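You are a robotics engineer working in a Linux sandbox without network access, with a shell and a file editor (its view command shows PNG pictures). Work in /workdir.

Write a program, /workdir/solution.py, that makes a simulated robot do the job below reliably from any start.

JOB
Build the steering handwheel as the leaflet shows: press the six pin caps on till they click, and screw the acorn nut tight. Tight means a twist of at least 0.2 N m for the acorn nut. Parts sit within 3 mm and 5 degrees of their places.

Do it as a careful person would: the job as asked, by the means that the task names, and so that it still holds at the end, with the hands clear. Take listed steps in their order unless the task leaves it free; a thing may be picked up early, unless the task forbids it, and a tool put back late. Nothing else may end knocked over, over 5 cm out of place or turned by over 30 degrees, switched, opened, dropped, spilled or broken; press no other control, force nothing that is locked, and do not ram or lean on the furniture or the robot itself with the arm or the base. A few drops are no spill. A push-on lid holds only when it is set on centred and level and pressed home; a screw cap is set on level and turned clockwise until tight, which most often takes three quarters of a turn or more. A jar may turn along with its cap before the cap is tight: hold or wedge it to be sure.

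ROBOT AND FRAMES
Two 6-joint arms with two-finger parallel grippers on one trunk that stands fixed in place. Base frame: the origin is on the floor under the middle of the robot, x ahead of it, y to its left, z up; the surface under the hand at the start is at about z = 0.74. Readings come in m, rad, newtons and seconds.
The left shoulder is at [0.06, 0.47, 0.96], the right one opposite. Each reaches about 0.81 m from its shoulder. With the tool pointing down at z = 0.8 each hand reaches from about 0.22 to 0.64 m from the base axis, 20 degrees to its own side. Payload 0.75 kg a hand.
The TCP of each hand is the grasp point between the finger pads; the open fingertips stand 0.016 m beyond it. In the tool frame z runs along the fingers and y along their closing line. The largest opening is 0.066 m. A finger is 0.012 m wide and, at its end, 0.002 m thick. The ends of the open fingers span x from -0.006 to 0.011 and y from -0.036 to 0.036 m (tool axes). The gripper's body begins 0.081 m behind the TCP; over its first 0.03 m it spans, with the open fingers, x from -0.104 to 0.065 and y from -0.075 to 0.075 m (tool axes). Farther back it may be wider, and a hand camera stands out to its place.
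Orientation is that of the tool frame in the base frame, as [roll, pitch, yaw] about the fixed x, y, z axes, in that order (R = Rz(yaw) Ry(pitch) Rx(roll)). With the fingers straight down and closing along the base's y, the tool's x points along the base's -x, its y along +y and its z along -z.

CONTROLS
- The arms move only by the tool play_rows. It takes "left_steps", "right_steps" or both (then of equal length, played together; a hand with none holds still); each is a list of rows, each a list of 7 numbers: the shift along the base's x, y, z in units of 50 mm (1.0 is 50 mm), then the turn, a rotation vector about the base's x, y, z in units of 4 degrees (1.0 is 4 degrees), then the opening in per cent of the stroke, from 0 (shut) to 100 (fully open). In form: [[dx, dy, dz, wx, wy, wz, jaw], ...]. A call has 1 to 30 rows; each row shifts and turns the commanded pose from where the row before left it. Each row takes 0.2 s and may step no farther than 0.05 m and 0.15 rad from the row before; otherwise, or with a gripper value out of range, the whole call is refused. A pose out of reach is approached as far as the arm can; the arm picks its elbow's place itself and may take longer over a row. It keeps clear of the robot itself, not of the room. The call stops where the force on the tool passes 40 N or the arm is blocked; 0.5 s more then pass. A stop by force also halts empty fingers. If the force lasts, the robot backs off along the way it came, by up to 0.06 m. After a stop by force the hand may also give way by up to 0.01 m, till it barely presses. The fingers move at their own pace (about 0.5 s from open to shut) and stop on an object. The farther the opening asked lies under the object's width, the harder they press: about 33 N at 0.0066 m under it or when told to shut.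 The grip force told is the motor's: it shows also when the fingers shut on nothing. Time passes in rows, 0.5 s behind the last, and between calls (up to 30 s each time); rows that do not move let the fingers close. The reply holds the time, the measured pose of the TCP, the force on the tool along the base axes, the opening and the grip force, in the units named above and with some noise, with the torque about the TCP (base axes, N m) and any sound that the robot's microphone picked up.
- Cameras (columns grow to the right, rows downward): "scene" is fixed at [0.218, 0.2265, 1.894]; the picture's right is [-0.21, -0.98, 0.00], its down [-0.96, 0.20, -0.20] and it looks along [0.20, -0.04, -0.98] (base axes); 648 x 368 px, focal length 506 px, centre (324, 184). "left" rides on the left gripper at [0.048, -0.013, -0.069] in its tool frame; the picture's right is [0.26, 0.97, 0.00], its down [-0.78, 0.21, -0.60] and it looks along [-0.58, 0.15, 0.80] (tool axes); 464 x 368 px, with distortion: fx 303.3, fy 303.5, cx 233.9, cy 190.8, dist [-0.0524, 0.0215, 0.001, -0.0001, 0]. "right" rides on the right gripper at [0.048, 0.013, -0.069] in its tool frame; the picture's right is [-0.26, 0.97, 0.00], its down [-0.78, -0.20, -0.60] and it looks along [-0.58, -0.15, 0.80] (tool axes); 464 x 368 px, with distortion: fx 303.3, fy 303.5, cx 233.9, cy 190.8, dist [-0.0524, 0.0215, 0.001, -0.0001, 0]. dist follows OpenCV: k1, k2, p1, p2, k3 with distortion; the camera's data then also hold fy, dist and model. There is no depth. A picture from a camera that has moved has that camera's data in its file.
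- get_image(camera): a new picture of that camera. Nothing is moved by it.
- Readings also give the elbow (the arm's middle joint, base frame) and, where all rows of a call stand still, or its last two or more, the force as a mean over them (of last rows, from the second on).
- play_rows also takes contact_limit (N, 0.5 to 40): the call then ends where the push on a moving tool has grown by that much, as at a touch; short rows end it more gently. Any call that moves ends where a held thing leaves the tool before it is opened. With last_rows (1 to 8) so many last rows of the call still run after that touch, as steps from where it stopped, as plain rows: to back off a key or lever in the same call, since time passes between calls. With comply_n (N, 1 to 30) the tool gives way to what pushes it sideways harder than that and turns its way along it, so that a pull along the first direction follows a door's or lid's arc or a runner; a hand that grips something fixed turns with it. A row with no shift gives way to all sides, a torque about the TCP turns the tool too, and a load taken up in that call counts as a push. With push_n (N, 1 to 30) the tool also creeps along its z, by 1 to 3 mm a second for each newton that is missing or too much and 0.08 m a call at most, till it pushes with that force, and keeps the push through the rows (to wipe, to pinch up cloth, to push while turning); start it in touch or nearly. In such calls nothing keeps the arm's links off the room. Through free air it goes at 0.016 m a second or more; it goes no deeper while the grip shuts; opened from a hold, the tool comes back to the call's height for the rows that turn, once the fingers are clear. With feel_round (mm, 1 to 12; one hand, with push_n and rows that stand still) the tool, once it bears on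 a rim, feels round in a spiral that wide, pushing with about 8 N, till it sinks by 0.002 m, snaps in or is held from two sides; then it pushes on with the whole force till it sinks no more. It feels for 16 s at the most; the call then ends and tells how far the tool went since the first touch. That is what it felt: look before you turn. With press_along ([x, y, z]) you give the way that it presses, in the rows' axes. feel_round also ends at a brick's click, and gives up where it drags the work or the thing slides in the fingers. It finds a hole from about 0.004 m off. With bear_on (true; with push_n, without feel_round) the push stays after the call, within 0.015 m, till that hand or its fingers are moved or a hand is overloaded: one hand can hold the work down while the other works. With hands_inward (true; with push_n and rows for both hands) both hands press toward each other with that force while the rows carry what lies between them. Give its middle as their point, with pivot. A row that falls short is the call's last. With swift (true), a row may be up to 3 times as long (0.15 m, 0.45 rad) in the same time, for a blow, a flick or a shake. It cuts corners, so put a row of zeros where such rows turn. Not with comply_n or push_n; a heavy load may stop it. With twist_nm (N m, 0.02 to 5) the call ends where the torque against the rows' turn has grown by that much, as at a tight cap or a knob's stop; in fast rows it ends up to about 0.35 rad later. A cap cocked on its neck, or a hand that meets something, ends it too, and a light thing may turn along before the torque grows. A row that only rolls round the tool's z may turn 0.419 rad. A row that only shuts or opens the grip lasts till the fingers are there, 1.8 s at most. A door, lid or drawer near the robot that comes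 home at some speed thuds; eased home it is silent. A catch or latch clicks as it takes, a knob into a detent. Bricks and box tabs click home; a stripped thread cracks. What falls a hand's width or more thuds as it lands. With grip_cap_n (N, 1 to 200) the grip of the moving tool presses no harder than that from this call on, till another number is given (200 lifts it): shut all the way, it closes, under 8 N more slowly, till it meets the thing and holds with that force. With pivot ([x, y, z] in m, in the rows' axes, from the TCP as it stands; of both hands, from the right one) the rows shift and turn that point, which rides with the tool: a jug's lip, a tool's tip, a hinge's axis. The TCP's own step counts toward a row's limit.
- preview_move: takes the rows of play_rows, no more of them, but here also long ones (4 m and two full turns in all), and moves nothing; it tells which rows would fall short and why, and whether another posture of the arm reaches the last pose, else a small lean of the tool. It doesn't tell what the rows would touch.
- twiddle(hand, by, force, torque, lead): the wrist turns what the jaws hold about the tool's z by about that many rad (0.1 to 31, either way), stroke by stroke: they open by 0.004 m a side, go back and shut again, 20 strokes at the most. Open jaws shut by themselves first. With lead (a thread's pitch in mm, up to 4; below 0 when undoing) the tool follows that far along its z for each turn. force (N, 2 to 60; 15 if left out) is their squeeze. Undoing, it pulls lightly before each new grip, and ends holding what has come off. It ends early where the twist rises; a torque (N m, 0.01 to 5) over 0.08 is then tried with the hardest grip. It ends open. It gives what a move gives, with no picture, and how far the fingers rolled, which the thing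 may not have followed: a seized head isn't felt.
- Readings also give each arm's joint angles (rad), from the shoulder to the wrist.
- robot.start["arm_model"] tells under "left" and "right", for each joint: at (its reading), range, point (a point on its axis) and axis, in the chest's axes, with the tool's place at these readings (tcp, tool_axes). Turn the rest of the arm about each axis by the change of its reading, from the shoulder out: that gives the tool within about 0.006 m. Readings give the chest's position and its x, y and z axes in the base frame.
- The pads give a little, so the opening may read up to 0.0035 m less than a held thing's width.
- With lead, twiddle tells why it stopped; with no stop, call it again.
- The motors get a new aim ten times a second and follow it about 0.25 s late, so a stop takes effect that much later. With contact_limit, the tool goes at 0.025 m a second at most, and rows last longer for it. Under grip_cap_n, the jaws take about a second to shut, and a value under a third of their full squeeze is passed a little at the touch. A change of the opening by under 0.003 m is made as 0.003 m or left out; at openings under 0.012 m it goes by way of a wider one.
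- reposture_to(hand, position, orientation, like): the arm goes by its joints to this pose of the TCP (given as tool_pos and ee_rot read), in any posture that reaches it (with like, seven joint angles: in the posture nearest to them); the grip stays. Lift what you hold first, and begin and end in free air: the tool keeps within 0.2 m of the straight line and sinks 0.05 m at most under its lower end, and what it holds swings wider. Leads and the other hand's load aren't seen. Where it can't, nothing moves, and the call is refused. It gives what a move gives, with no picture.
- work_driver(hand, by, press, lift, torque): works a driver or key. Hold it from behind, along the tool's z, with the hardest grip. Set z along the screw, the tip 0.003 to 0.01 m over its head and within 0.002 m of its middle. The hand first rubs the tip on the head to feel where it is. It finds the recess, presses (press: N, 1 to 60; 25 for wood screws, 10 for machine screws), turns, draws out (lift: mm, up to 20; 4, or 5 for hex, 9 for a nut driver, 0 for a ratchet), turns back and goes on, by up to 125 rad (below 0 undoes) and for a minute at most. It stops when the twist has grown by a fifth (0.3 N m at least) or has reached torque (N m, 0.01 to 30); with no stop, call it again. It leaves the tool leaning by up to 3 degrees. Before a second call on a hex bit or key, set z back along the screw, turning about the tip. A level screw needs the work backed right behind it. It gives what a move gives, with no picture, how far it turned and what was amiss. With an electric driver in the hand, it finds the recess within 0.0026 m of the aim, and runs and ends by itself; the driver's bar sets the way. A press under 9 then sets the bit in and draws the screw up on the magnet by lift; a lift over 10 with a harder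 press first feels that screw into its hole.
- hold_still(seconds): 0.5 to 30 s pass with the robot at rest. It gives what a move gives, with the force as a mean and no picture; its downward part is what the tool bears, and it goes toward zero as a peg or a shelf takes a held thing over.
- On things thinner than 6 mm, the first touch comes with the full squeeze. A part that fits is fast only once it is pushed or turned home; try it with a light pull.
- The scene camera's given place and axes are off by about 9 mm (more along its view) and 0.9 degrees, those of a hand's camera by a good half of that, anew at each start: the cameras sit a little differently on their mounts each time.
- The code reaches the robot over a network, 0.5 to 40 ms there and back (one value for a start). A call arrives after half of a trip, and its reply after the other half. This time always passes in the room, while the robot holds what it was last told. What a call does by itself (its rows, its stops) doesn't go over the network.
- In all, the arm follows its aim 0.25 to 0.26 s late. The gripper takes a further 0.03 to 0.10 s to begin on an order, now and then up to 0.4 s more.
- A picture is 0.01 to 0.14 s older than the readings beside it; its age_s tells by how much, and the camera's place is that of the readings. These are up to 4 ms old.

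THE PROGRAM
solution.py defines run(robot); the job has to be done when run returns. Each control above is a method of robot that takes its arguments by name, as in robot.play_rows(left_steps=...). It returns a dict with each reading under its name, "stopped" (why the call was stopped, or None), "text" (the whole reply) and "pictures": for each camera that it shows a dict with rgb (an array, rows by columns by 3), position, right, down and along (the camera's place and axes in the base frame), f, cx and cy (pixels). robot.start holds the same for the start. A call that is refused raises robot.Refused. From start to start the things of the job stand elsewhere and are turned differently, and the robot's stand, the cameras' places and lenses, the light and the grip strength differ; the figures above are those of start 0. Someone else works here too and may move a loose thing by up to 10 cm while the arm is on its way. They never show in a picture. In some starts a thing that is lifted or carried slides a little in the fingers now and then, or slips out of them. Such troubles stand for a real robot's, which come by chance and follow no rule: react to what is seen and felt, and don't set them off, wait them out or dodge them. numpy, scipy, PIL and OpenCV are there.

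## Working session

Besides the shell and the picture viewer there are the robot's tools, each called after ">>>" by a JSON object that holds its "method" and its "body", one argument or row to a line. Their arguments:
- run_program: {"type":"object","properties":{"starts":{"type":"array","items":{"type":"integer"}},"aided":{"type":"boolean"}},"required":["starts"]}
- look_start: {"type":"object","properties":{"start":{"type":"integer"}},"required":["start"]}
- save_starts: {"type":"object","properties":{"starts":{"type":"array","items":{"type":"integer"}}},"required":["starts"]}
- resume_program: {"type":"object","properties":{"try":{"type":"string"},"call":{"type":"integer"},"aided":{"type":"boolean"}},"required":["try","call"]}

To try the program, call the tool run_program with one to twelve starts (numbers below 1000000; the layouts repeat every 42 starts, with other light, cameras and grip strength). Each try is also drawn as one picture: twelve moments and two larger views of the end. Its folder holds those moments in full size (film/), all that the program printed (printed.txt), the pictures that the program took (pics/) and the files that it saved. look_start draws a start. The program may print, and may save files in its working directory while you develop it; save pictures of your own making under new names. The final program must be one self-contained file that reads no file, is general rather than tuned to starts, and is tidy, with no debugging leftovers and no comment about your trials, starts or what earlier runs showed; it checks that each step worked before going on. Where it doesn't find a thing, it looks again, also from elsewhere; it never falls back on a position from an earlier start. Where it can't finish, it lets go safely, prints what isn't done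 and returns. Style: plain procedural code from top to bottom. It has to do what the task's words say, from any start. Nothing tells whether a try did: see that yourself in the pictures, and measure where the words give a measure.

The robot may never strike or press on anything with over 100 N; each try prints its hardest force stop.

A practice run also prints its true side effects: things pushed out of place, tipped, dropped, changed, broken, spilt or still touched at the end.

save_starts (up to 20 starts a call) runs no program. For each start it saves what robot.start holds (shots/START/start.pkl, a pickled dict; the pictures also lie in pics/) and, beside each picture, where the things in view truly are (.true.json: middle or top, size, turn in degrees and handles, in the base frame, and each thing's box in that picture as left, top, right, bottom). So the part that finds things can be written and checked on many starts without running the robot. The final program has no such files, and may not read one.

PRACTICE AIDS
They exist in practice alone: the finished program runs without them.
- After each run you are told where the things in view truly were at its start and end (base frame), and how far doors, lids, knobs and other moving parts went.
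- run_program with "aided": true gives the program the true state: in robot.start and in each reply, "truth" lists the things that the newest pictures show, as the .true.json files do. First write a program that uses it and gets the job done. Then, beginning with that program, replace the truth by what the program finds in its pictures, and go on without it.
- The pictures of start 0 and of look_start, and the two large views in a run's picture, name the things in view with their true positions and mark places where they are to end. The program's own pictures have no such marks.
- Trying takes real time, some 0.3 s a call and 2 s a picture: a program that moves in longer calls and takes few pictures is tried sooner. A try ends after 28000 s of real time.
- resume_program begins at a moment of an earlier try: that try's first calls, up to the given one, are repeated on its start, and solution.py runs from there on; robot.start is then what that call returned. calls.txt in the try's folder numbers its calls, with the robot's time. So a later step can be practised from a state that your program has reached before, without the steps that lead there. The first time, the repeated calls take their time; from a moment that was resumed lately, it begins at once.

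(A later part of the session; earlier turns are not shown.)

```bash
cd /workdir; cat dev/src/52_room.py dev/src/55_calibration.py dev/src/57_tracking.py dev/src/60_survey.py
```

```text
# ---------------------------------------------------------------- room for the gripper

# Points of the gripper's body, of its mount, camera and wrist, in the tool frame.
GRIPPER = np.array([(x, y, -81) for x in (-30, 0, 32, 65) for y in range(-75, 76, 25)]
                   + [(x, y, z) for x, z in ((-55, -81), (-80, -81), (-104, -81), (-135, -120), (35, -60), (62, -60),
                                             (-40, -200), (40, -200)) for y in (-30, 0, 30)]) / 1000
# Points of a finger's blade, y counted from its pad.
BLADE = np.array([(3.6 + side * (5.5 + 0.33 * back), thick * (1.5 + 0.43 * back), 15 - back)
                  for back in (0, 5, 10, 17, 25, 35, 45, 55) for side in (-1, -0.5, 0, 0.5, 1) for thick in (0, 1)]) / 1000
MARGIN = np.array([(0, 0, -1), (1, 0, -1), (-1, 0, -1), (0, 1, -1), (0, -1, -1)])
ACROSS = np.arange(-0.9, 0.9, 0.01)


def intrusion(job, points):
    """How far points reach into the room where the leaflets' stands may be."""
    heights = points[:, 2] - TABLE
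    depths = points[:, 0] - np.interp(points[:, 1], ACROSS, job["back"]) - STAND_SLOPE * heights
    return np.max(depths[heights < STAND_HEIGHT], initial=0.0)


def gripper_points(tool, opening):
    return placed(tool, np.vstack(both_fingers(BLADE, opening))), placed(tool, GRIPPER)


def allowed(job, hand, tool):
    """Whether the arm reaches a pose in the open, clear of the robot and the stands."""
    return (min(tool[0, 3], wrist_of(tool)[0]) > NEAREST and reaches(job[hand], tool)
            and intrusion(job, np.vstack(gripper_points(tool, STROKE))) == 0)


def awkwardness(job, hand, tool, opening, things):
    """A cost for a pose near these things: infinite if out of reach, high if it may touch something."""
    arm = job[hand]
    if min(tool[0, 3], wrist_of(tool)[0]) < NEAREST or not reaches(arm, tool):
        return np.inf
    fingers, body = gripper_points(tool, opening)
    things = [thing for thing in things if distance_to(footprint(thing), tool[:2, 3]) < 0.17]
    if body[:, 2].min() < TABLE + 0.012 or within(things, body[:, None] + 0.007 * MARGIN, False).any():
        return np.inf
    touches = [within(things, fingers[:, None] + margin * MARGIN).any() for margin in (0.001, 0.003, 0.006)]
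    return (np.dot(touches, (3.0, 0.5, 0.1)) + 25 * intrusion(job, np.vstack([fingers, body]))
            + 20 * max(0.0, stretch(arm, tool) - 0.56) + 0.03 * abs(joint_angles(arm, tool)[5]))


def distance_from(job, hand, points):
    return np.linalg.norm(np.asarray(points)[..., :2] - job[hand]["shoulder"][:2], axis=-1)


def nearer_hand(job, point):
    return min(HANDS, key=lambda hand: distance_from(job, hand, point))


def viewpoint(target, distance, yaw, lean=0.0, roll=0.0):
    """The tool pose from which the camera shows a point between the open fingertips."""
    axes = pointing(np.zeros(3), yaw, lean)[:3, :3] @ rotation([roll, 0, 0])
    return pose(axes, np.array(target) - axes @ ([0.048, 0, -0.069] + distance * np.array([-0.5, 0, 0.866])))


def look_at(job, hand, spot, distance, side=0):
    """Looks at a spot of the table as steeply as the arm can, from about a side. None if it cannot."""
    arm = job[hand]
    outward = bearing(spot[:2] - arm["shoulder"][:2])
    options = [(lean + 0.2 * abs(turn - side) + 1500 * extra, lean, turn, extra) for lean in range(-10, 36, 10)
               for turn in range(-135, 136, 45) for extra in (0, 0.04, 0.08, 0.14)]
    for _, lean, turn, extra in sorted(options):
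        tool = viewpoint(np.r_[spot[:2], TABLE + 0.01], distance + extra, outward + turn * DEG, lean * DEG)
        if tip_of(tool)[2] > TABLE + 0.075 and allowed(job, hand, tool):
            arm["jaw"] = STROKE
            travel(job, hand, tool, 0.085)
            return look(job, hand)
    return None


# ---------------------------------------------------------------- calibration

BIAS_SPREAD = np.array([1.5, 1.0, 1.2, 4.0, 2.5, 2.5]) * DEG
MOUNT_SPREAD = np.array([0.005] * 3 + [0.5 * DEG] * 3)
MODEL_NOISE = np.array([0.0004] * 3 + [0.1 * DEG] * 3)
PLANAR = [0, 1, 5]


def whitener(information, noise):
    """Scales the errors of a fitted pose, which also has this noise of its own, to unit size."""
    covariance = np.linalg.inv(information / 4 + np.eye(6)) + np.diag(noise ** 2)
    return np.linalg.inv(np.linalg.cholesky(covariance))


def note_sighting(job, view, found, target):
    """Keeps a fitted pose of the fingers, or of the frame at the place with this number."""
    noise = MODEL_NOISE * (1, 1, 1, 3, 3, 3) if target == "fingers" else MODEL_NOISE
    job["sightings"].append({"hand": view["hand"], "angles": view["angles"], "target": target,
                             "seen": inverse(view["pose"]) @ found["pose"],
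                             "scale": whitener(found["information"], noise)})


def sighting_error(job, sighting):
    """How far a sighting is from the calibration, and how that changes with its unknowns."""
    arm, first = job[sighting["hand"]], 12 * HANDS.index(sighting["hand"])
    tool, jacobian = forward(arm, sighting["angles"] + arm["bias"])
    camera = tool @ arm["mount"]
    found, slopes = camera @ sighting["seen"], np.zeros((6, 24 + 3 * len(job["places"])))
    motions = [(first + 6, camera, np.kron(np.eye(2), camera[:3, :3]))]
    if sighting["target"] == "fingers":
        target = tool
    else:
        target = job["places"][sighting["target"]]
        slopes[PLANAR, 24 + 3 * sighting["target"] + np.arange(3)] = -1
        motions.append((first, tool, jacobian))
    for column, origin, motion in motions:
        shift = motion[:3] + np.cross(motion[3:].T, found[:3, 3] - origin[:3, 3]).T
        slopes[:, column:column + 6] = np.vstack([target[:3, :3].T @ shift, target[:3, :3].T @ motion[3:]])
    return sighting["scale"] @ untwist(inverse(target) @ found), sighting["scale"] @ slopes


def calibrate(job):
    """Fits the joints' bias, the cameras' mounts and the frame's places to all sightings."""
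    places = job["places"]
    spread = np.r_[BIAS_SPREAD, MOUNT_SPREAD, BIAS_SPREAD, MOUNT_SPREAD, np.ones(3 * len(places))]
    for tolerance in (1e3, 1e3, 30, 8, 4, 4):
        known = [np.r_[job[hand]["bias"], untwist(inverse(job[hand]["given_mount"]) @ job[hand]["mount"])]
                 for hand in HANDS]
        matrix, vector = np.diag(spread ** -2), np.r_[known[0], known[1], np.zeros(3 * len(places))] / spread ** 2
        for sighting in job["sightings"]:
            error, slopes = sighting_error(job, sighting)
            weight = 1 / (1 + error @ error / tolerance ** 2)
            matrix, vector = matrix + weight * slopes.T @ slopes, vector + weight * slopes.T @ error
        step = -np.linalg.solve(matrix, vector)
        for hand, own in zip(HANDS, step[:24].reshape(2, 12)):
            job[hand]["bias"] = job[hand]["bias"] + own[:6]
            job[hand]["mount"] = job[hand]["mount"] @ twist(own[6:])
        for number, (x, y, yaw) in enumerate(step[24:].reshape(-1, 3)):
            places[number] = places[number] @ level(x, y, 0, yaw)


def sight_fingers(job, view):
    """Fits the fingers' outline, which tells where the camera sits on the hand."""
    bare = {**view, "open": np.pad(np.ones_like(view["open"][4:-4, 4:-4]), 4)}
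    edges = np.vstack(both_fingers(FINGER_EDGES, view["width"]))
    found = fit_edges(bare, view["tool"], edges, np.array([0.005] * 3 + [1.2 * DEG] * 3))
    if found["share"] > 0.6:
        note_sighting(job, view, found, "fingers")
        calibrate(job)
    return found["share"] > 0.6


def sight_frame(job, view, place):
    """Fits the frame, where it is expected or else where its colours show it, and calibrates."""
    places, wide = job["places"], (0.005, 0.005, 0.008, 2.5 * DEG, 2.5 * DEG, 2.5 * DEG)
    for guess in places[-1:] + [spot_frame(view)]:
        if guess is None:
            continue
        if places:
            guess = guess @ level(yaw=SIXTH * round(wrapped(yaw_of(places[-1]) - yaw_of(guess)) / SIXTH))
        found = fit(view, [{"kind": "frame", "pose": guess}], wide)
        if found["share"] > 0.66 and found["matched"] > 250:
            if len(places) == place:
                places.append(level(*found["pose"][:2, 3], TABLE, yaw_of(found["pose"])))
            note_sighting(job, view, found, place)
            calibrate(job)
            return True
    return False


def varied_viewpoints(job, hand, count):
    """Views of the frame in postures as unlike each other as the arm can reach."""
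    arm, chance = job[hand], np.random.default_rng(len(job["sightings"]))
    middle, options = job["places"][-1][:3, 3] + [0, 0, 0.02], []
    for _ in range(600):
        tool = viewpoint(middle + np.r_[chance.normal(size=2) * 0.02, 0], chance.uniform(0.17, 0.32),
                         chance.uniform(-np.pi, np.pi), chance.uniform(-18, 28) * DEG, chance.uniform(-15, 15) * DEG)
        if tip_of(tool)[2] > TABLE + 0.085 and allowed(job, hand, tool):
            options.append((tool, joint_angles(arm, tool)))
    taken, chosen = [s["angles"] for s in job["sightings"] if s["hand"] == hand], []
    while options and len(chosen) < count:
        unlike = [min(np.linalg.norm((angles - old) * [2, 2, 2, 3, 2, 0.6]) for old in taken) for _, angles in options]
        chosen.append(options.pop(int(np.argmax(unlike))))
        taken.append(chosen[-1][1])
    return [tool for tool, _ in sorted(chosen, key=lambda option: option[1][5])]


def study_frame(job, hand, place, count):
    """Finds the frame and looks at it from several sides. Returns how many views showed it."""
    park(job, other(hand))
    spots = [(0.52, 0.0), (0.48, -0.15), (0.48, 0.15), (0.42, -0.3), (0.42, 0.3), (0.4, 0.0)]
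    for spot in [old[:2, 3] for old in job["places"][-1:]] + spots:
        if look_from_afar(job, hand, np.array(spot), place):
            shown = 1
            for tool in varied_viewpoints(job, hand, count):
                travel(job, hand, tool, 0.09)
                shown += sight_frame(job, look(job, hand), place)
            return shown
    return 0


def look_from_afar(job, hand, spot, place):
    """Looks for the frame at a spot, and first for the fingers if they have not been seen yet."""
    view = look_at(job, hand, spot, 0.34)
    if view and not any(s["hand"] == hand for s in job["sightings"]):
        seen = sight_fingers(job, view)
        for opening in (0.04, 0.053, STROKE):
            set_jaw(job, hand, opening)
            view = look(job, hand)
            seen = sight_fingers(job, view) or seen
        if not seen:
            return False
    return bool(view) and sight_frame(job, located(job, view), place)


def calibrate_arms(job, count):
    """Calibrates both arms by views of the bare frame, anew if it was moved meanwhile."""
    for _ in range(3):
        place = len(job["places"])
        shown = [study_frame(job, hand, place, count) for hand in HANDS[::-1]]
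        errors = [np.linalg.norm(sighting_error(job, s)[0]) for s in job["sightings"] if s["target"] == place]
        if min(shown) >= 3 and sum(error > 12 for error in errors) < 2:
            job["frame"]["pose"] = job["places"][-1]
            return True
        job["sightings"] = [s for s in job["sightings"] if s["target"] != place]
        calibrate(job)
    return False


# ---------------------------------------------------------------- keeping track of things
# job["things"] lists the parts that lie loose or have a seat on the wheel; a held part is with its arm.

ROUND = ("cap", "plate")
LEAST_MERIT = {"spoke": 0.66, "ring": 0.62, "cap": 0.66, "plate": 0.62, "nut": 0.52}
PADS = level(*TIP - [0, 0, 0.004])


def without(things, *left_out):
    return [thing for thing in things if not any(thing is member for member in left_out)]


def loose(job, kind=None):
    return [thing for thing in job["things"] if thing["seat"] is None and kind in (None, thing["kind"])]


def wheel_parts(job):
    """The frame and all that has been fitted to it."""
    fitted = without(job["things"], *loose(job))
    for thing in fitted:
        thing["pose"] = job["frame"]["pose"] @ thing["seat"]
    return [job["frame"]] + fitted


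def everything(job):
    return wheel_parts(job) + loose(job)


def neighbours(job, group):
    """The other things that may hide a group from a camera."""
    near = [thing for thing in everything(job) if np.linalg.norm(gap(thing["pose"], group[0]["pose"])[:2]) < 0.27]
    return without(near + [job[hand]["held"] for hand in HANDS if job[hand]["held"]], *group)


def flattened(matrix, height):
    return level(*matrix[:2, 3], height, yaw_of(matrix))


def merit_of(found):
    return found["share"] * min(1.0, found["matched"] / 25)


def fit_lying(job, view, thing, shift, turn):
    """Fits a part that lies on the table or its rest, within a shift and turn of where it is expected."""
    turn = 0 if thing["kind"] in ROUND else min(turn, 3 * DEG) if thing["kind"] == "spoke" else turn
    found = fit(view, [thing], (shift, shift, 0.001, 0.2 * DEG, 0.2 * DEG, turn), neighbours(job, [thing]))
    return flattened(found["pose"], thing["pose"][2, 3]), merit_of(found)


def track(job, view, thing, shift, turn):
    """Follows a lying part. Returns whether it is still about there."""
    found, merit = fit_lying(job, view, thing, shift, turn)
    if merit > LEAST_MERIT[thing["kind"]]:
        thing["pose"] = found
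    return merit > LEAST_MERIT[thing["kind"]]


def fit_wheel(job, view, shift, turn):
    group = wheel_parts(job)
    found = fit(view, group, (shift, shift, 0.0007, 0.1 * DEG, 0.1 * DEG, turn), neighbours(job, group))
    return flattened(found["pose"], found["pose"][2, 3]), found["share"] * min(1.0, found["matched"] / 70)


def track_wheel(job, view, shift, turn):
    """Follows the wheel. Returns whether it is still about there."""
    found, merit = fit_wheel(job, view, shift, turn)
    if merit > 0.58:
        job["frame"]["pose"] = found
    return merit > 0.58


def find_wheel(job):
    """Looks for the wheel where it was and round about. Returns whether it was found."""
    frame, last = job["frame"], flattened(job["frame"]["pose"], TABLE)
    hand = nearer_hand(job, last[:3, 3])
    for hand, side in ((hand, 0), (other(hand), 0), (hand, 45), (hand, -45)):
        park(job, other(hand))
        view, fits = look_at(job, hand, last[:3, 3], 0.32, side), []
        spotted = spot_frame(view) if view else None
        turned_round = [] if spotted is None else [spotted @ level(yaw=k * SIXTH) for k in range(6)]
        for frame["pose"] in [last] + turned_round if view else []:
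            found, merit = fit_wheel(job, view, 0.005, 2.5 * DEG)
            fits.append((merit - 0.01 * abs(wrapped(yaw_of(found) - yaw_of(last))), found))
        merit, frame["pose"] = max(fits + [(0.62, last)], key=lambda option: option[0])
        if merit > 0.62:
            return True
    return False


def held_pose(arm):
    return tool_pose(arm) @ arm["hold"]


def track_held(job, view, hand, shift, turn):
    """Follows the part in a hand, which may have slid along the pads or swung between them."""
    arm = job[hand]
    thing, tool = arm["held"], view["tool"] if view["hand"] == hand else tool_pose(arm)
    thing["pose"], pads = tool @ arm["hold"], tool @ PADS
    edges = placed_edges(inverse(pads) @ thing["pose"], visible_edges(view, [thing]))
    found = fit_edges(view, pads, edges, np.array([shift, 0.0004, shift, 0.3 * DEG, turn, 0.3 * DEG]))
    if found["share"] > 0.5:
        thing["pose"] = found["pose"] @ inverse(pads) @ thing["pose"]
        arm["hold"] = inverse(tool) @ thing["pose"]
    return found["share"] > 0.5


# ---------------------------------------------------------------- finding the parts

COUNTS = {"ring": 1, "plate": 1, "spoke": 6, "cap": 6, "nut": 1}
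BENCH = grid((0.1, -0.9), (0.8, 0.9), 0.004)


def bar(turn, along, across):
    """The cells of two strips, on both sides of a line with this direction."""
    offsets = CELL * np.moveaxis(np.mgrid[-52:53, -52:53], 0, -1)
    length, width = np.abs(offsets @ heading(turn)), np.abs(offsets @ heading(turn + np.pi / 2))
    return np.float32((length >= along[0]) & (length <= along[1]) & (width >= across[0]) & (width <= across[1]))


def ring_guesses(view, cells):
    for cell in peaks(rim_score(*from_above(view, cells, REST_HEIGHT + RING_HEIGHT)), cells, 0.45, 0.15):
        yield level(*cells[cell], TABLE + REST_HEIGHT)


def spoke_guesses(view, cells):
    planes, shown = from_above(view, cells, SPOKE_SIDE / 2)
    turns = np.arange(0, 180, 6) * DEG
    scores = np.nan_to_num([mean_over(planes[..., 0], shown, bar(turn, (0, 0.08), (0, 0.007)), 0.7)
                            - mean_over(planes[..., 0], shown, bar(turn, (0, 0.08), (0.014, 0.02)), 0.4) / 2
                            - np.nan_to_num(mean_over(planes[..., 0], shown, bar(turn, (0.09, 0.1), (0, 0.007)), 0.2),
                                            nan=0.5) / 2 for turn in turns])
    for cell in peaks(scores.max(0), cells, 0.6, 0.028):
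        for turn in turns[scores[(slice(None), *cell)].argmax()] + np.array([0, np.pi]):
            yield level(*cells[cell], TABLE, turn) @ level(-(SPOKE_FOOT[0] + SPOKE_END) / 2)


def blob_guesses(view, cells, kind):
    _, radius, height = BOUNDS[kind]
    planes, shown = from_above(view, cells, PLATE_FLANGE if kind == "plate" else height / 2)
    core, around = band(0, radius - 0.001), band(radius + 0.006, radius + 0.012)
    coloured, brassy, light = np.moveaxis(planes, -1, 0)
    if kind == "nut":
        speckle = np.abs(light - cv2.GaussianBlur(light, (0, 0), 2))
        score = (mean_over(speckle, shown, core, 0.9) / (mean_over(speckle, shown, around) + 0.015) / 4
                 - 2 * mean_over(coloured, shown, core, 0.9))
    else:
        score = mean_over(coloured + brassy, shown, core, 0.7) / 2 - 0.7 * mean_over(coloured, shown, around)
    for cell in peaks(score, cells, 0.3, 2.5 * radius):
        yield level(*cells[cell], TABLE)


def overlaps(thing, things):
    return any(apart(footprint(thing), footprint(old)) < -0.006 for old in things)


def spot_parts(job, view, kind):
    """What a view shows that may be a part of this kind and is not known yet."""
    cells, spotted = patch(view), []
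    guesses = (ring_guesses(view, cells) if kind == "ring" else spoke_guesses(view, cells) if kind == "spoke"
               else blob_guesses(view, cells, kind))
    for guess in guesses:
        thing = {"kind": kind, "pose": guess, "seat": None}
        if guess[0, 3] < job["places"][0][0, 3] + 0.3 and not overlaps(thing, everything(job)):
            thing["pose"], thing["merit"] = fit_lying(job, view, thing, 0.004, 20 * DEG)
            spotted += [thing] * int(thing["merit"] > 0.45)
    return spotted


def confirm(job, thing):
    """Whether a close look shows a part where it is thought to be."""
    hand = nearer_hand(job, thing["pose"][:3, 3])
    park(job, other(hand))
    for side in (0, 90):
        view = look_at(job, hand, thing["pose"][:3, 3], 0.28 if thing["kind"] == "ring" else 0.18, side)
        if not view:
            return False
        found, merit = fit_lying(job, view, thing, 0.006, 20 * DEG)
        if merit > LEAST_MERIT[thing["kind"]]:
            thing["pose"] = found
            return True
        if merit < 0.4:
            return False
    return False


def missing(job):
    return [kind for kind, count in COUNTS.items() if sum(thing["kind"] == kind for thing in job["things"]) < count]


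def scan(job, spots):
    """Looks at these spots of the table and takes the missing parts that show there into the list."""
    views = []
    for hand in HANDS:
        for spot in [spot for spot in spots if nearer_hand(job, spot) == hand]:
            park(job, other(hand))
            views.append(look_at(job, hand, spot, 0.28))
    views = [view for view in views if view]
    for kind in missing(job):
        spotted = [thing for view in views for thing in spot_parts(job, view, kind)]
        for thing in spotted:
            thing["support"] = sum(max(0.0, twin["merit"] - 0.4) for twin in spotted
                                   if np.linalg.norm(gap(twin["pose"], thing["pose"])[:2]) < 0.012)
        refuted = []
        for thing in sorted(spotted, key=lambda thing: -thing["support"] - 5 * thing["merit"]):
            if kind in missing(job) and not overlaps(thing, everything(job) + refuted):
                sure = thing["merit"] > 0.8 and thing["support"] > 0.75 and kind != "nut"
                (job["things"] if sure or confirm(job, thing) else refuted).append(thing)
    return views


def lookouts(job, offset):
    """Spots all over the near part of the table, in the order of a walk to and fro."""
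    x, y = job["places"][0][:2, 3] + offset
    rows = [row for row in x + np.array([-0.3, -0.18, -0.06, 0.06]) if row > 0.24]
    return [np.array([row, column]) for number, column in enumerate(y + np.arange(0.525, -0.53, -0.15))
            for row in rows[::1 - 2 * (number % 2)]]


def search(job, near):
    """Looks for missing parts, beginning near a point. Returns whether all are known."""
    spots = [np.array(near[:2])]
    for offset in ((0.06, 0.075), (0.0, 0.0)):
        spots += sorted(lookouts(job, offset), key=lambda spot: np.linalg.norm(spot - near[:2]))
    while missing(job) and spots:
        scan(job, spots[:3])
        del spots[:3]
    return not missing(job)


def measure_room(job, views):
    """Finds the table's near, right and left edges, and how far back it is clear of the stands."""
    votes = np.zeros(BENCH.shape[:2])
    for view in views:
        planes, shown = from_above(view, BENCH, 0.0)
        votes += shown * np.where((planes[..., 0] < 0.3) & (planes[..., 2] > -0.7), 1, -1)
    discs = np.vstack([footprint(thing) for thing in everything(job)])
    low, high = (discs[:, :2] - discs[:, 2:]).min(0), (discs[:, :2] + discs[:, 2:]).max(0)
    table = (votes > 0) | ((BENCH > low) & (BENCH < high)).all(2)
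    rows, columns = (np.flatnonzero((axis > a) & (axis < b))
                     for axis, a, b in zip((BENCH[:, 0, 0], BENCH[0, :, 1]), low, high))
    runs = (table[rows[0]::-1, columns].T, table[rows, columns[0]::-1], table[rows, columns[-1]:])
    widths = [0.004 * np.percentile(np.cumprod(run, axis=1).sum(1) - 1, 40) for run in runs]
    job["edges"] = low[0] - widths[0], low[1] - widths[1], high[1] + widths[2]
    for thing in everything(job):
        beside = 0.1 if thing["kind"] in ("spoke", "ring") else 0.03
        for x, y, radius in footprint(thing):
            aside = np.maximum(np.abs(ACROSS - y) - beside, 0)
            behind = x + 0.015 + np.sqrt(np.maximum(radius ** 2 - aside ** 2, 0))
            job["back"] = np.where(aside < radius, np.maximum(job["back"], behind), job["back"])


def survey(job):
    """Finds all parts and takes the measure of the table. Returns whether all were found."""
    views = scan(job, lookouts(job, (0.0, 0.0)))
    if not search(job, job["frame"]["pose"][:2, 3]):
        return False
    job["rest"] = np.r_[loose(job, "ring")[0]["pose"][:2, 3], REST_RADIUS][None]
    measure_room(job, views)
    return True
```

```bash
cd /workdir; cat dev/src/70_handling.py dev/src/75_wheel.py dev/src/80_fitting.py dev/src/90_run.py
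```

```text
# ---------------------------------------------------------------- picking and placing

# A part's width across the fingers, and the fingertips' height over its underside.
GRIP_WIDTH = {"spoke": SPOKE_SIDE, "cap": 2 * CAP_RADIUS, "nut": 2 * NUT_FLAT, "plate": 2 * BOSS_RADIUS,
              "ring": RIM_OUT - RIM_IN, "frame": RIM_OUT - RIM_IN}
GRIP_HEIGHT = {"spoke": 0.0085, "cap": 0.003, "nut": 0.004, "plate": 0.007, "ring": -0.001, "frame": 0.012}
PLAY = 0.014


def grips(kind, steepest=48):
    """The ways to take a part: a cost, and the tool's pose in the part's frame before and after it shuts."""
    leans, rolls = (0, 10, 20, 30, 38, 44, 48), (0,)
    if kind in ("frame", "ring"):
        spots = [(PIN_CIRCLE * heading(angle), angle + side * np.pi / 2)
                 for angle in (np.arange(6) + 0.5) * SIXTH for side in (-1, 1)]
        leans = (0, 15, -15, 30, -30)
    elif kind == "spoke":
        spots = [(0.009 * heading(yaw), yaw) for yaw in (0, np.pi)]
        leans, rolls = (0, 10, -10, 20, -20, 30), (0, 10, -10, 20, -20)
    else:
        spots = [(np.zeros(2), yaw * DEG) for yaw in (range(30, 360, 60) if kind == "nut" else range(0, 360, 30))]
    ways = []
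    for (spot, yaw), lean, roll in itertools.product(spots, leans, rolls):
        if abs(lean) <= steepest:
            slant = 0.004 * np.sin(lean * DEG)
            grip = pointing(np.r_[spot + slant * heading(yaw), GRIP_HEIGHT[kind] + abs(slant)], yaw, lean * DEG)
            approach = grip @ PADS @ twist([0, 0, 0, roll * DEG, 0, 0]) @ inverse(PADS)
            ways.append((0.012 * abs(lean) + 0.03 * abs(roll), approach, grip))
    return ways


def best_transfer(job, hand, thing, goals, steepest=48):
    """The least awkward way for a hand to take a part and bring it to one of these costed poses."""
    others, opening = without(everything(job), thing), GRIP_WIDTH[thing["kind"]] + PLAY
    if thing["kind"] in ROUND:
        thing["pose"] = level(*thing["pose"][:3, 3], bearing(thing["pose"][:3, 3] - job[hand]["shoulder"]))
    best, goals = {"cost": np.inf}, sorted(goals, key=lambda goal: goal["cost"])
    ways = [(cost + awkwardness(job, hand, thing["pose"] @ approach, opening, others), approach, grip)
            for cost, approach, grip in grips(thing["kind"], steepest)]
    for cost, approach, grip in sorted(ways, key=lambda way: way[0]):
        for goal in goals:
            if cost + goal["cost"] > best["cost"] - 0.08 or cost == np.inf:
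                break
            total = cost + goal["cost"] + 0.05 * abs(gap(goal["pose"], thing["pose"])[5])
            if total < best["cost"] - 0.08:
                total += awkwardness(job, hand, goal["pose"] @ grip, opening - 0.004, others)
            if total < best["cost"] - 0.08:
                best = {**goal, "cost": total, "hand": hand, "thing": thing, "from": thing["pose"],
                        "approach": approach, "grip": grip}
    return best


def close_on(job, hand, thing, approach):
    """Comes down on a thing, following it with the camera, and shuts the fingers. Returns whether they hold it."""
    arm, width = job[hand], GRIP_WIDTH[thing["kind"]]
    park(job, other(hand))
    arm["jaw"] = STROKE
    travel(job, hand, thing["pose"] @ approach @ level(z=-0.065))
    for shift, turn, height in ((0.006, 8 * DEG, 0.026), (0.0015, 1.5 * DEG, 0.0)):
        view = look(job, hand)
        if not (track_wheel(job, view, shift, turn / 2) if thing is job["frame"] else track(job, view, thing, shift, turn)):
            return False
        arm["jaw"] = width + PLAY
        if height:
            move(job, hand, raised(thing["pose"] @ approach, height + 0.008))
        if descend(job, hand, raised(thing["pose"] @ approach, height), 0.002 if height else 0.0012):
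            return False
    return width - 0.004 < set_jaw(job, hand, 0) < width + 0.004


def let_go(job, hand, play=PLAY):
    """Opens the fingers a little and lifts them clear."""
    arm = job[hand]
    set_jaw(job, hand, min(arm["width"] + play, STROKE))
    arm["held"] = None
    tool = tool_pose(arm)
    move(job, hand, raised(tool, 0.025), raised(tool, 0.045) @ level(z=-0.02), step=0.015)


def pick(job, way):
    """Picks a part up. If that fails, the part is off the list and has to be looked for again."""
    hand, thing, arm = way["hand"], way["thing"], job[way["hand"]]
    thing["pose"] = way["from"]
    gripped = close_on(job, hand, thing, way["approach"])
    job["things"], job["last seen"] = without(job["things"], thing), thing["pose"][:2, 3]
    if gripped:
        tool = tool_pose(arm)
        slip = untwist(inverse(tool @ PADS) @ thing["pose"] @ way["approach"] @ PADS) * [1, 0, 1, 0, 1, 0]
        arm["held"], arm["hold"] = thing, PADS @ twist(slip) @ inverse(way["grip"] @ PADS)
        move(job, hand, raised(tool, 0.03), step=0.01)
    if gripped and holding(job, hand):
        return True
    let_go(job, hand)
    return False


def holding(job, hand):
    return job[hand]["width"] > GRIP_WIDTH[job[hand]["held"]["kind"]] - 0.005


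def carry(job, hand, goal):
    """Brings the held part to a pose in free air. Returns whether it is still in the hand."""
    travel(job, hand, goal @ inverse(job[hand]["hold"]), 0.08)
    job["last seen"] = held_pose(job[hand])[:2, 3]
    return holding(job, hand)


def put_down(job, hand, goal):
    """Sets the held part down on the table, and takes it into the list if it is seen there."""
    arm, thing = job[hand], job[hand]["held"]
    if carry(job, hand, raised(goal, 0.02)):
        track_held(job, look(job, hand), hand, 0.0015, 3 * DEG)
        descend(job, hand, raised(goal, 0.003) @ inverse(arm["hold"]), 0.003)
        move(job, hand, trimmed(arm, goal @ inverse(arm["hold"]), held_pose(arm)[2, 3] - TABLE + 0.001),
             step=0.003, free=False)
    thing.update(pose=flattened(held_pose(arm), TABLE), seat=None)
    let_go(job, hand)
    set_jaw(job, hand, STROKE)
    if track(job, look(job, hand), thing, 0.003, 3 * DEG):
        job["things"].append(thing)


# ---------------------------------------------------------------- making room and turning the wheel

HANDLES = PIN_CIRCLE + SPOKE_END
HANDY = 0.555
SPOTS = grid((0.2, -0.85), (0.75, 0.85), 0.01)
# How much trouble it is to find a part another spot, and the gap that it needs round it.
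BULK = {"spoke": 0.25, "plate": 0.15, "nut": 0.06, "cap": 0.06, "ring": 0.0}
ELBOW_ROOM = {"spoke": 0.012, "plate": 0.008, "nut": 0.016, "cap": 0.016}


def discs_of(things):
    return np.vstack([np.zeros((0, 3))] + [footprint(thing) for thing in things])


def fitters(job, kind):
    """The hands that may fit a kind of part."""
    return HANDS if kind == "cap" else (job["ring hand"],) if kind == "ring" else (job["main hand"],)


def fitting_reach(job, kind, points):
    return np.min([distance_from(job, hand, points) for hand in fitters(job, kind)], axis=0)


def choose_stations(job):
    """Picks two spots where the wheel can turn: one beside the spokes, and one for when they are gone.

    At the second, one hand reaches the hub and the other the rim.
    """
    job["main hand"] = nearer_hand(job, discs_of(loose(job, "spoke")).mean(0))
    job["ring hand"] = nearer_hand(job, job["rest"][0])
    x, y = np.moveaxis(SPOTS, -1, 0)
    main, second = (distance_from(job, hand, SPOTS) for hand in (job["main hand"], other(job["main hand"])))
    behind = np.sqrt(np.maximum((HANDLES + 0.012) ** 2 - (ACROSS - y[0, :, None]) ** 2, 0))
    last = np.where(behind > 0, job["back"] - behind, np.inf).min(1)
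    faults = np.maximum([max(0.35, job["edges"][0] + 0.1) - x, x - last, main - 0.65,
                         np.abs(y - job["frame"]["pose"][1, 3]) - 0.22,
                         HANDLES + 0.02 - distance_to(job["rest"], SPOTS)], 0).sum(0)
    blockers = sum(BULK[thing["kind"]] * (distance_to(footprint(thing), SPOTS) < HANDLES + 0.016) for thing in loose(job))
    early = 100 * faults + 2 * main + 10 * np.maximum(main - 0.62, 0) + blockers
    late = 100 * (faults + np.maximum(main - HANDY + 0.015, 0)) + 2 * main + 10 * np.maximum(second - 0.62, 0)
    job["stations"] = [SPOTS[np.unravel_index(cost.argmin(), cost.shape)] for cost in (early, late)]


def wheel_room(job, count=1):
    """Discs over all that the wheel sweeps on its way to so many of its stations, and turning there."""
    stations = job["stations"][:count]
    radius = HANDLES if len(wheel_parts(job)) > 1 else RIM_OUT
    way = np.c_[np.linspace(job["frame"]["pose"][:2, 3], stations[0], 5), np.full(5, radius)]
    return np.vstack([way, np.c_[np.linspace(stations[0], stations[-1], 3), np.full(3, HANDLES)]]) + [0, 0, 0.016]


def blocking(job, thing):
    return thing["kind"] != "ring" and apart(wheel_room(job), footprint(thing)) < 0


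def remote(job, thing):
    """Whether a part, and every other loose one of its kind, is too far for the hands that may fit it."""
    reach = min(fitting_reach(job, thing["kind"], twin["pose"][:3, 3]) for twin in loose(job, thing["kind"]))
    return thing["kind"] != "ring" and reach > HANDY + 0.01


def free_spots(job, hand, thing):
    """Costed poses for a part that are out of the wheel's way and handy, or else nearer the hand that fits it."""
    kind, (near, right, left), (x, y) = thing["kind"], job["edges"], np.moveaxis(SPOTS, -1, 0)
    margin = np.min([x - near, y - right, left - y, np.interp(y, ACROSS, job["back"]) - 0.01 - x], axis=0)
    taken = np.vstack([discs_of(without(everything(job), thing)), job["rest"]])
    maps = np.float32(np.dstack([np.minimum(margin + 0.006, distance_to(taken, SPOTS))]
                                + [distance_to(wheel_room(job, count), SPOTS) for count in (1, 2)]))
    reach, own = fitting_reach(job, kind, SPOTS), distance_from(job, hand, SPOTS)
    relay = (reach < fitting_reach(job, kind, thing["pose"][:3, 3]) - 0.04) & (hand not in fitters(job, kind))
    moved, goals = np.linalg.norm(SPOTS - thing["pose"][:2, 3], axis=2), []
    for yaw in np.arange(0, 360, 30) * DEG + (0 if kind == "spoke" else yaw_of(thing["pose"])):
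        clear, aside, later = np.min([sample(maps, (SPOTS + disc[:2] - SPOTS[0, 0])[..., ::-1] / 0.01) - disc[2]
                                      for disc in footprint({**thing, "pose": level(yaw=yaw)})], axis=0).transpose(2, 0, 1)
        final = (aside > 0.007) & (reach < HANDY - 0.005)
        cost = (1.5 * ~final + 0.5 * (later < 0.007) * (kind != "spoke") + 4 * np.maximum(reach - 0.5, 0) + 0.3 * moved
                + 15 * np.maximum(ELBOW_ROOM[kind] + 0.012 - clear, 0) + 3 * np.maximum(own - 0.53, 0)
                + 3 * np.maximum(0.22 - own, 0))
        usable = (clear > ELBOW_ROOM[kind]) & (own < 0.7) & (final | relay)
        goals += [{"cost": cost[cell], "pose": level(*SPOTS[cell], TABLE, yaw)}
                  for cell in peaks(np.where(usable, 10 - cost, 0), SPOTS, 0, 0.035)]
    return goals


def relocate(job, thing):
    """Moves a part to a better spot. Returns False if there is no way to try it."""
    way = min((best_transfer(job, hand, thing, free_spots(job, hand, thing)) for hand in HANDS),
              key=lambda way: way["cost"])
    if way["cost"] < np.inf and pick(job, way):
        put_down(job, way["hand"], way["pose"])
    return way["cost"] < np.inf


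def best_stroke(job, change):
    """The hand and grip on the rim that get the wheel farthest toward a change of pose, and how far."""
    start, best = job["frame"]["pose"], (-np.inf, None, None, 0)
    for hand, (cost, _, grip) in itertools.product(HANDS, grips("frame")):
        share, roll = 0.0, None
        for further in np.linspace(0, 1, 13):
            tool = displaced(start, further * change) @ grip
            if stretch(job[hand], tool) > HANDY + 0.012 or not allowed(job, hand, tool):
                break
            before, roll = roll, joint_angles(job[hand], tool)[5]
            if before is not None and abs(roll - before) > 2:
                break
            share = further
        if share > 0 and 1.5 * share - cost > best[0]:
            score = 1.5 * share - cost - awkwardness(job, hand, start @ grip, GRIP_WIDTH["frame"] + PLAY, loose(job))
            best = max(best, (score, hand, grip, share), key=lambda stroke: stroke[0])
    return best[1:]


def shift_wheel(job, yaw, leeway):
    """Slides the wheel to its station and turns it to a yaw, stroke by stroke. Returns whether it got there."""
    frame = job["frame"]
    for _ in range(10):
        change = gap(level(*job["stations"][0], 0, yaw), frame["pose"]) * [1, 1, 0, 0, 0, 1]
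        if np.hypot(*change[:2]) < leeway and abs(change[5]) < 8 * DEG:
            return True
        hand, grip, share = best_stroke(job, change)
        if not hand:
            return False
        arm = job[hand]
        if close_on(job, hand, frame, grip):
            start, grip = frame["pose"], inverse(frame["pose"]) @ tool_pose(arm)
            count = int(share * (np.hypot(*change[:2]) + PIN_CIRCLE * abs(change[5])) / 0.01) + 1
            move(job, hand, *[displaced(start, share * change * k / count) @ grip for k in range(1, count + 1)], free=False)
            move(job, hand, tool_pose(arm), free=False)
            frame["pose"] = flattened(tool_pose(arm) @ inverse(grip), TABLE)
        let_go(job, hand)
        set_jaw(job, hand, STROKE)
        if not track_wheel(job, look(job, hand), 0.006, 4 * DEG):
            return False
    return False


def make_room(job):
    """Finds missing parts, and moves those that are far off or in the wheel's way. Returns whether it is free."""
    for _ in range(30):
        if missing(job) and not search(job, job["last seen"]):
            return False
        strays = [thing for thing in loose(job) if blocking(job, thing) or remote(job, thing)]
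        strays.sort(key=lambda thing: (not blocking(job, thing), -BOUNDS[thing["kind"]][1] * (BULK[thing["kind"]] > 0.1)))
        if not any(relocate(job, thing) for thing in strays):
            break
    return not any(blocking(job, thing) for thing in loose(job))


# ---------------------------------------------------------------- fitting the parts

# For each kind: the radius and height of its seat, the height at which it meets its pin, and the
# height over the seat down to which the fingers take it.
SEATS = {"spoke": (PIN_CIRCLE, SLOT_FLOOR, PIN_TOP, 0.0105),
         "ring": (0.0, RIM_TOP, PIN_TOP, 0.002),
         "cap": (PIN_CIRCLE, RIM_TOP + RING_HEIGHT, PIN_TOP, 0.001),
         "plate": (0.0, RIM_TOP, STUD_TOP, 0.001),
         "nut": (0.0, RIM_TOP + PLATE_HEIGHT, STUD_TOP, 0.006)}


def seat_of(kind, slot):
    return level(yaw=slot * SIXTH) @ level(SEATS[kind][0], 0, SEATS[kind][1])


def open_slots(job, kind, slots):
    taken = [thing["slot"] for thing in wheel_parts(job)[1:] if thing["kind"] == kind]
    return [slot for slot in slots if slot not in taken]


def present(job, hand, kind, slots):
    """Brings the wheel to its station, turned so that a hand reaches some of these seats upright."""
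    frame, angles = job["frame"]["pose"], (np.arange(6) + 0.5 if kind == "ring" else np.array(slots)) * SIXTH
    radius, turns = PIN_CIRCLE if kind == "ring" else SEATS[kind][0], np.arange(-175, 176, 5) * DEG
    reach = distance_from(job, hand, job["stations"][0] + radius * heading(yaw_of(frame) + angles[:, None] + turns).T)
    enough = max(HANDY, reach.min() + 0.012)
    if distance_from(job, hand, frame[:2, 3] + radius * heading(yaw_of(frame) + angles).T).min() < enough:
        return shift_wheel(job, yaw_of(frame), 0.03)
    score = np.clip((enough - reach) / 0.012, 0, 1).sum(1) - 2 * reach.min(1) - 0.15 * np.abs(turns)
    return shift_wheel(job, yaw_of(frame) + turns[score.argmax()], 0.012)


def plan_fitting(job, hand, thing, slots):
    kind = thing["kind"]
    turns = [0] if kind == "spoke" else range(0, 360, 60 if kind == "ring" else 30)
    seats = [(slot, seat_of(kind, slot) @ level(yaw=turn * DEG)) for slot in slots for turn in turns]
    goals = [{"slot": slot, "seat": seat, "pose": raised(job["frame"]["pose"] @ seat, SEATS[kind][3])}
             for slot, seat in seats]
    for goal in goals:
        goal["cost"] = 0.5 * distance_from(job, hand, goal["pose"][:3, 3])
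    return best_transfer(job, hand, thing, goals, {"ring": 30, "nut": 0}.get(kind, 10))


def height_over(job, hand, seat):
    return held_pose(job[hand])[2, 3] - (job["frame"]["pose"] @ seat)[2, 3]


def thread_on(job, hand, seat):
    """Lowers the held part onto its pin, trying anew where it lands on the tip. Returns whether it is on."""
    arm = job[hand]
    _, height, top, lowest = SEATS[arm["held"]["kind"]]
    entry = top - height

    def over(height):
        return raised(job["frame"]["pose"] @ seat, height) @ inverse(arm["hold"])

    if not carry(job, hand, raised(job["frame"]["pose"] @ seat, entry + 0.024)):
        return False
    for _ in range(5):
        for shift, clearance in ((0.003, 0.011), (0.001, 0.003)):
            view = look(job, hand)
            if not (track_held(job, view, hand, shift / 2, 8 * shift) and track_wheel(job, view, shift, 8 * shift)):
                return False
            if clearance > 0.005:
                move(job, hand, over(entry + clearance + 0.005), step=0.005)
            descend(job, hand, over(entry + clearance), 0.0007)
        for depth in (max(entry - 0.007, lowest), lowest):
            move(job, hand, trimmed(arm, over(depth), height_over(job, hand, seat) - depth), step=0.003, free=False)
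            if height_over(job, hand, seat) > entry - 0.003:
                break
        else:
            return True
        move(job, hand, raised(tool_pose(arm), 0.022), step=0.01)
    return False


def seat_error(job, view, thing):
    """How far a part is seen to lie off its seat, in the seat's axes; None if it is not seen there."""
    if not track_wheel(job, view, 0.002, 1 * DEG):
        return None
    seat = job["frame"]["pose"] @ thing["seat"]
    spin = {"spoke": 1, "ring": 0.3, "nut": 20}.get(thing["kind"], 0)
    spread = (0.001, 0.001, 0.004, 1.5 * DEG, 1.5 * DEG, spin * DEG)
    found = fit(view, [{**thing, "pose": seat}], spread, neighbours(job, [{**thing, "pose": seat}]))
    return untwist(inverse(seat) @ found["pose"]) if merit_of(found) > 0.5 else None


# ---------------------------------------------------------------- the job

def new_job(robot):
    job = {"robot": robot, "sightings": [], "places": [], "things": [], "frame": {"kind": "frame"},
           "back": np.full(len(ACROSS), BACK), **{hand: new_arm(robot.start, hand) for hand in HANDS}}
    take_readings(job, robot.start)
    return job
```

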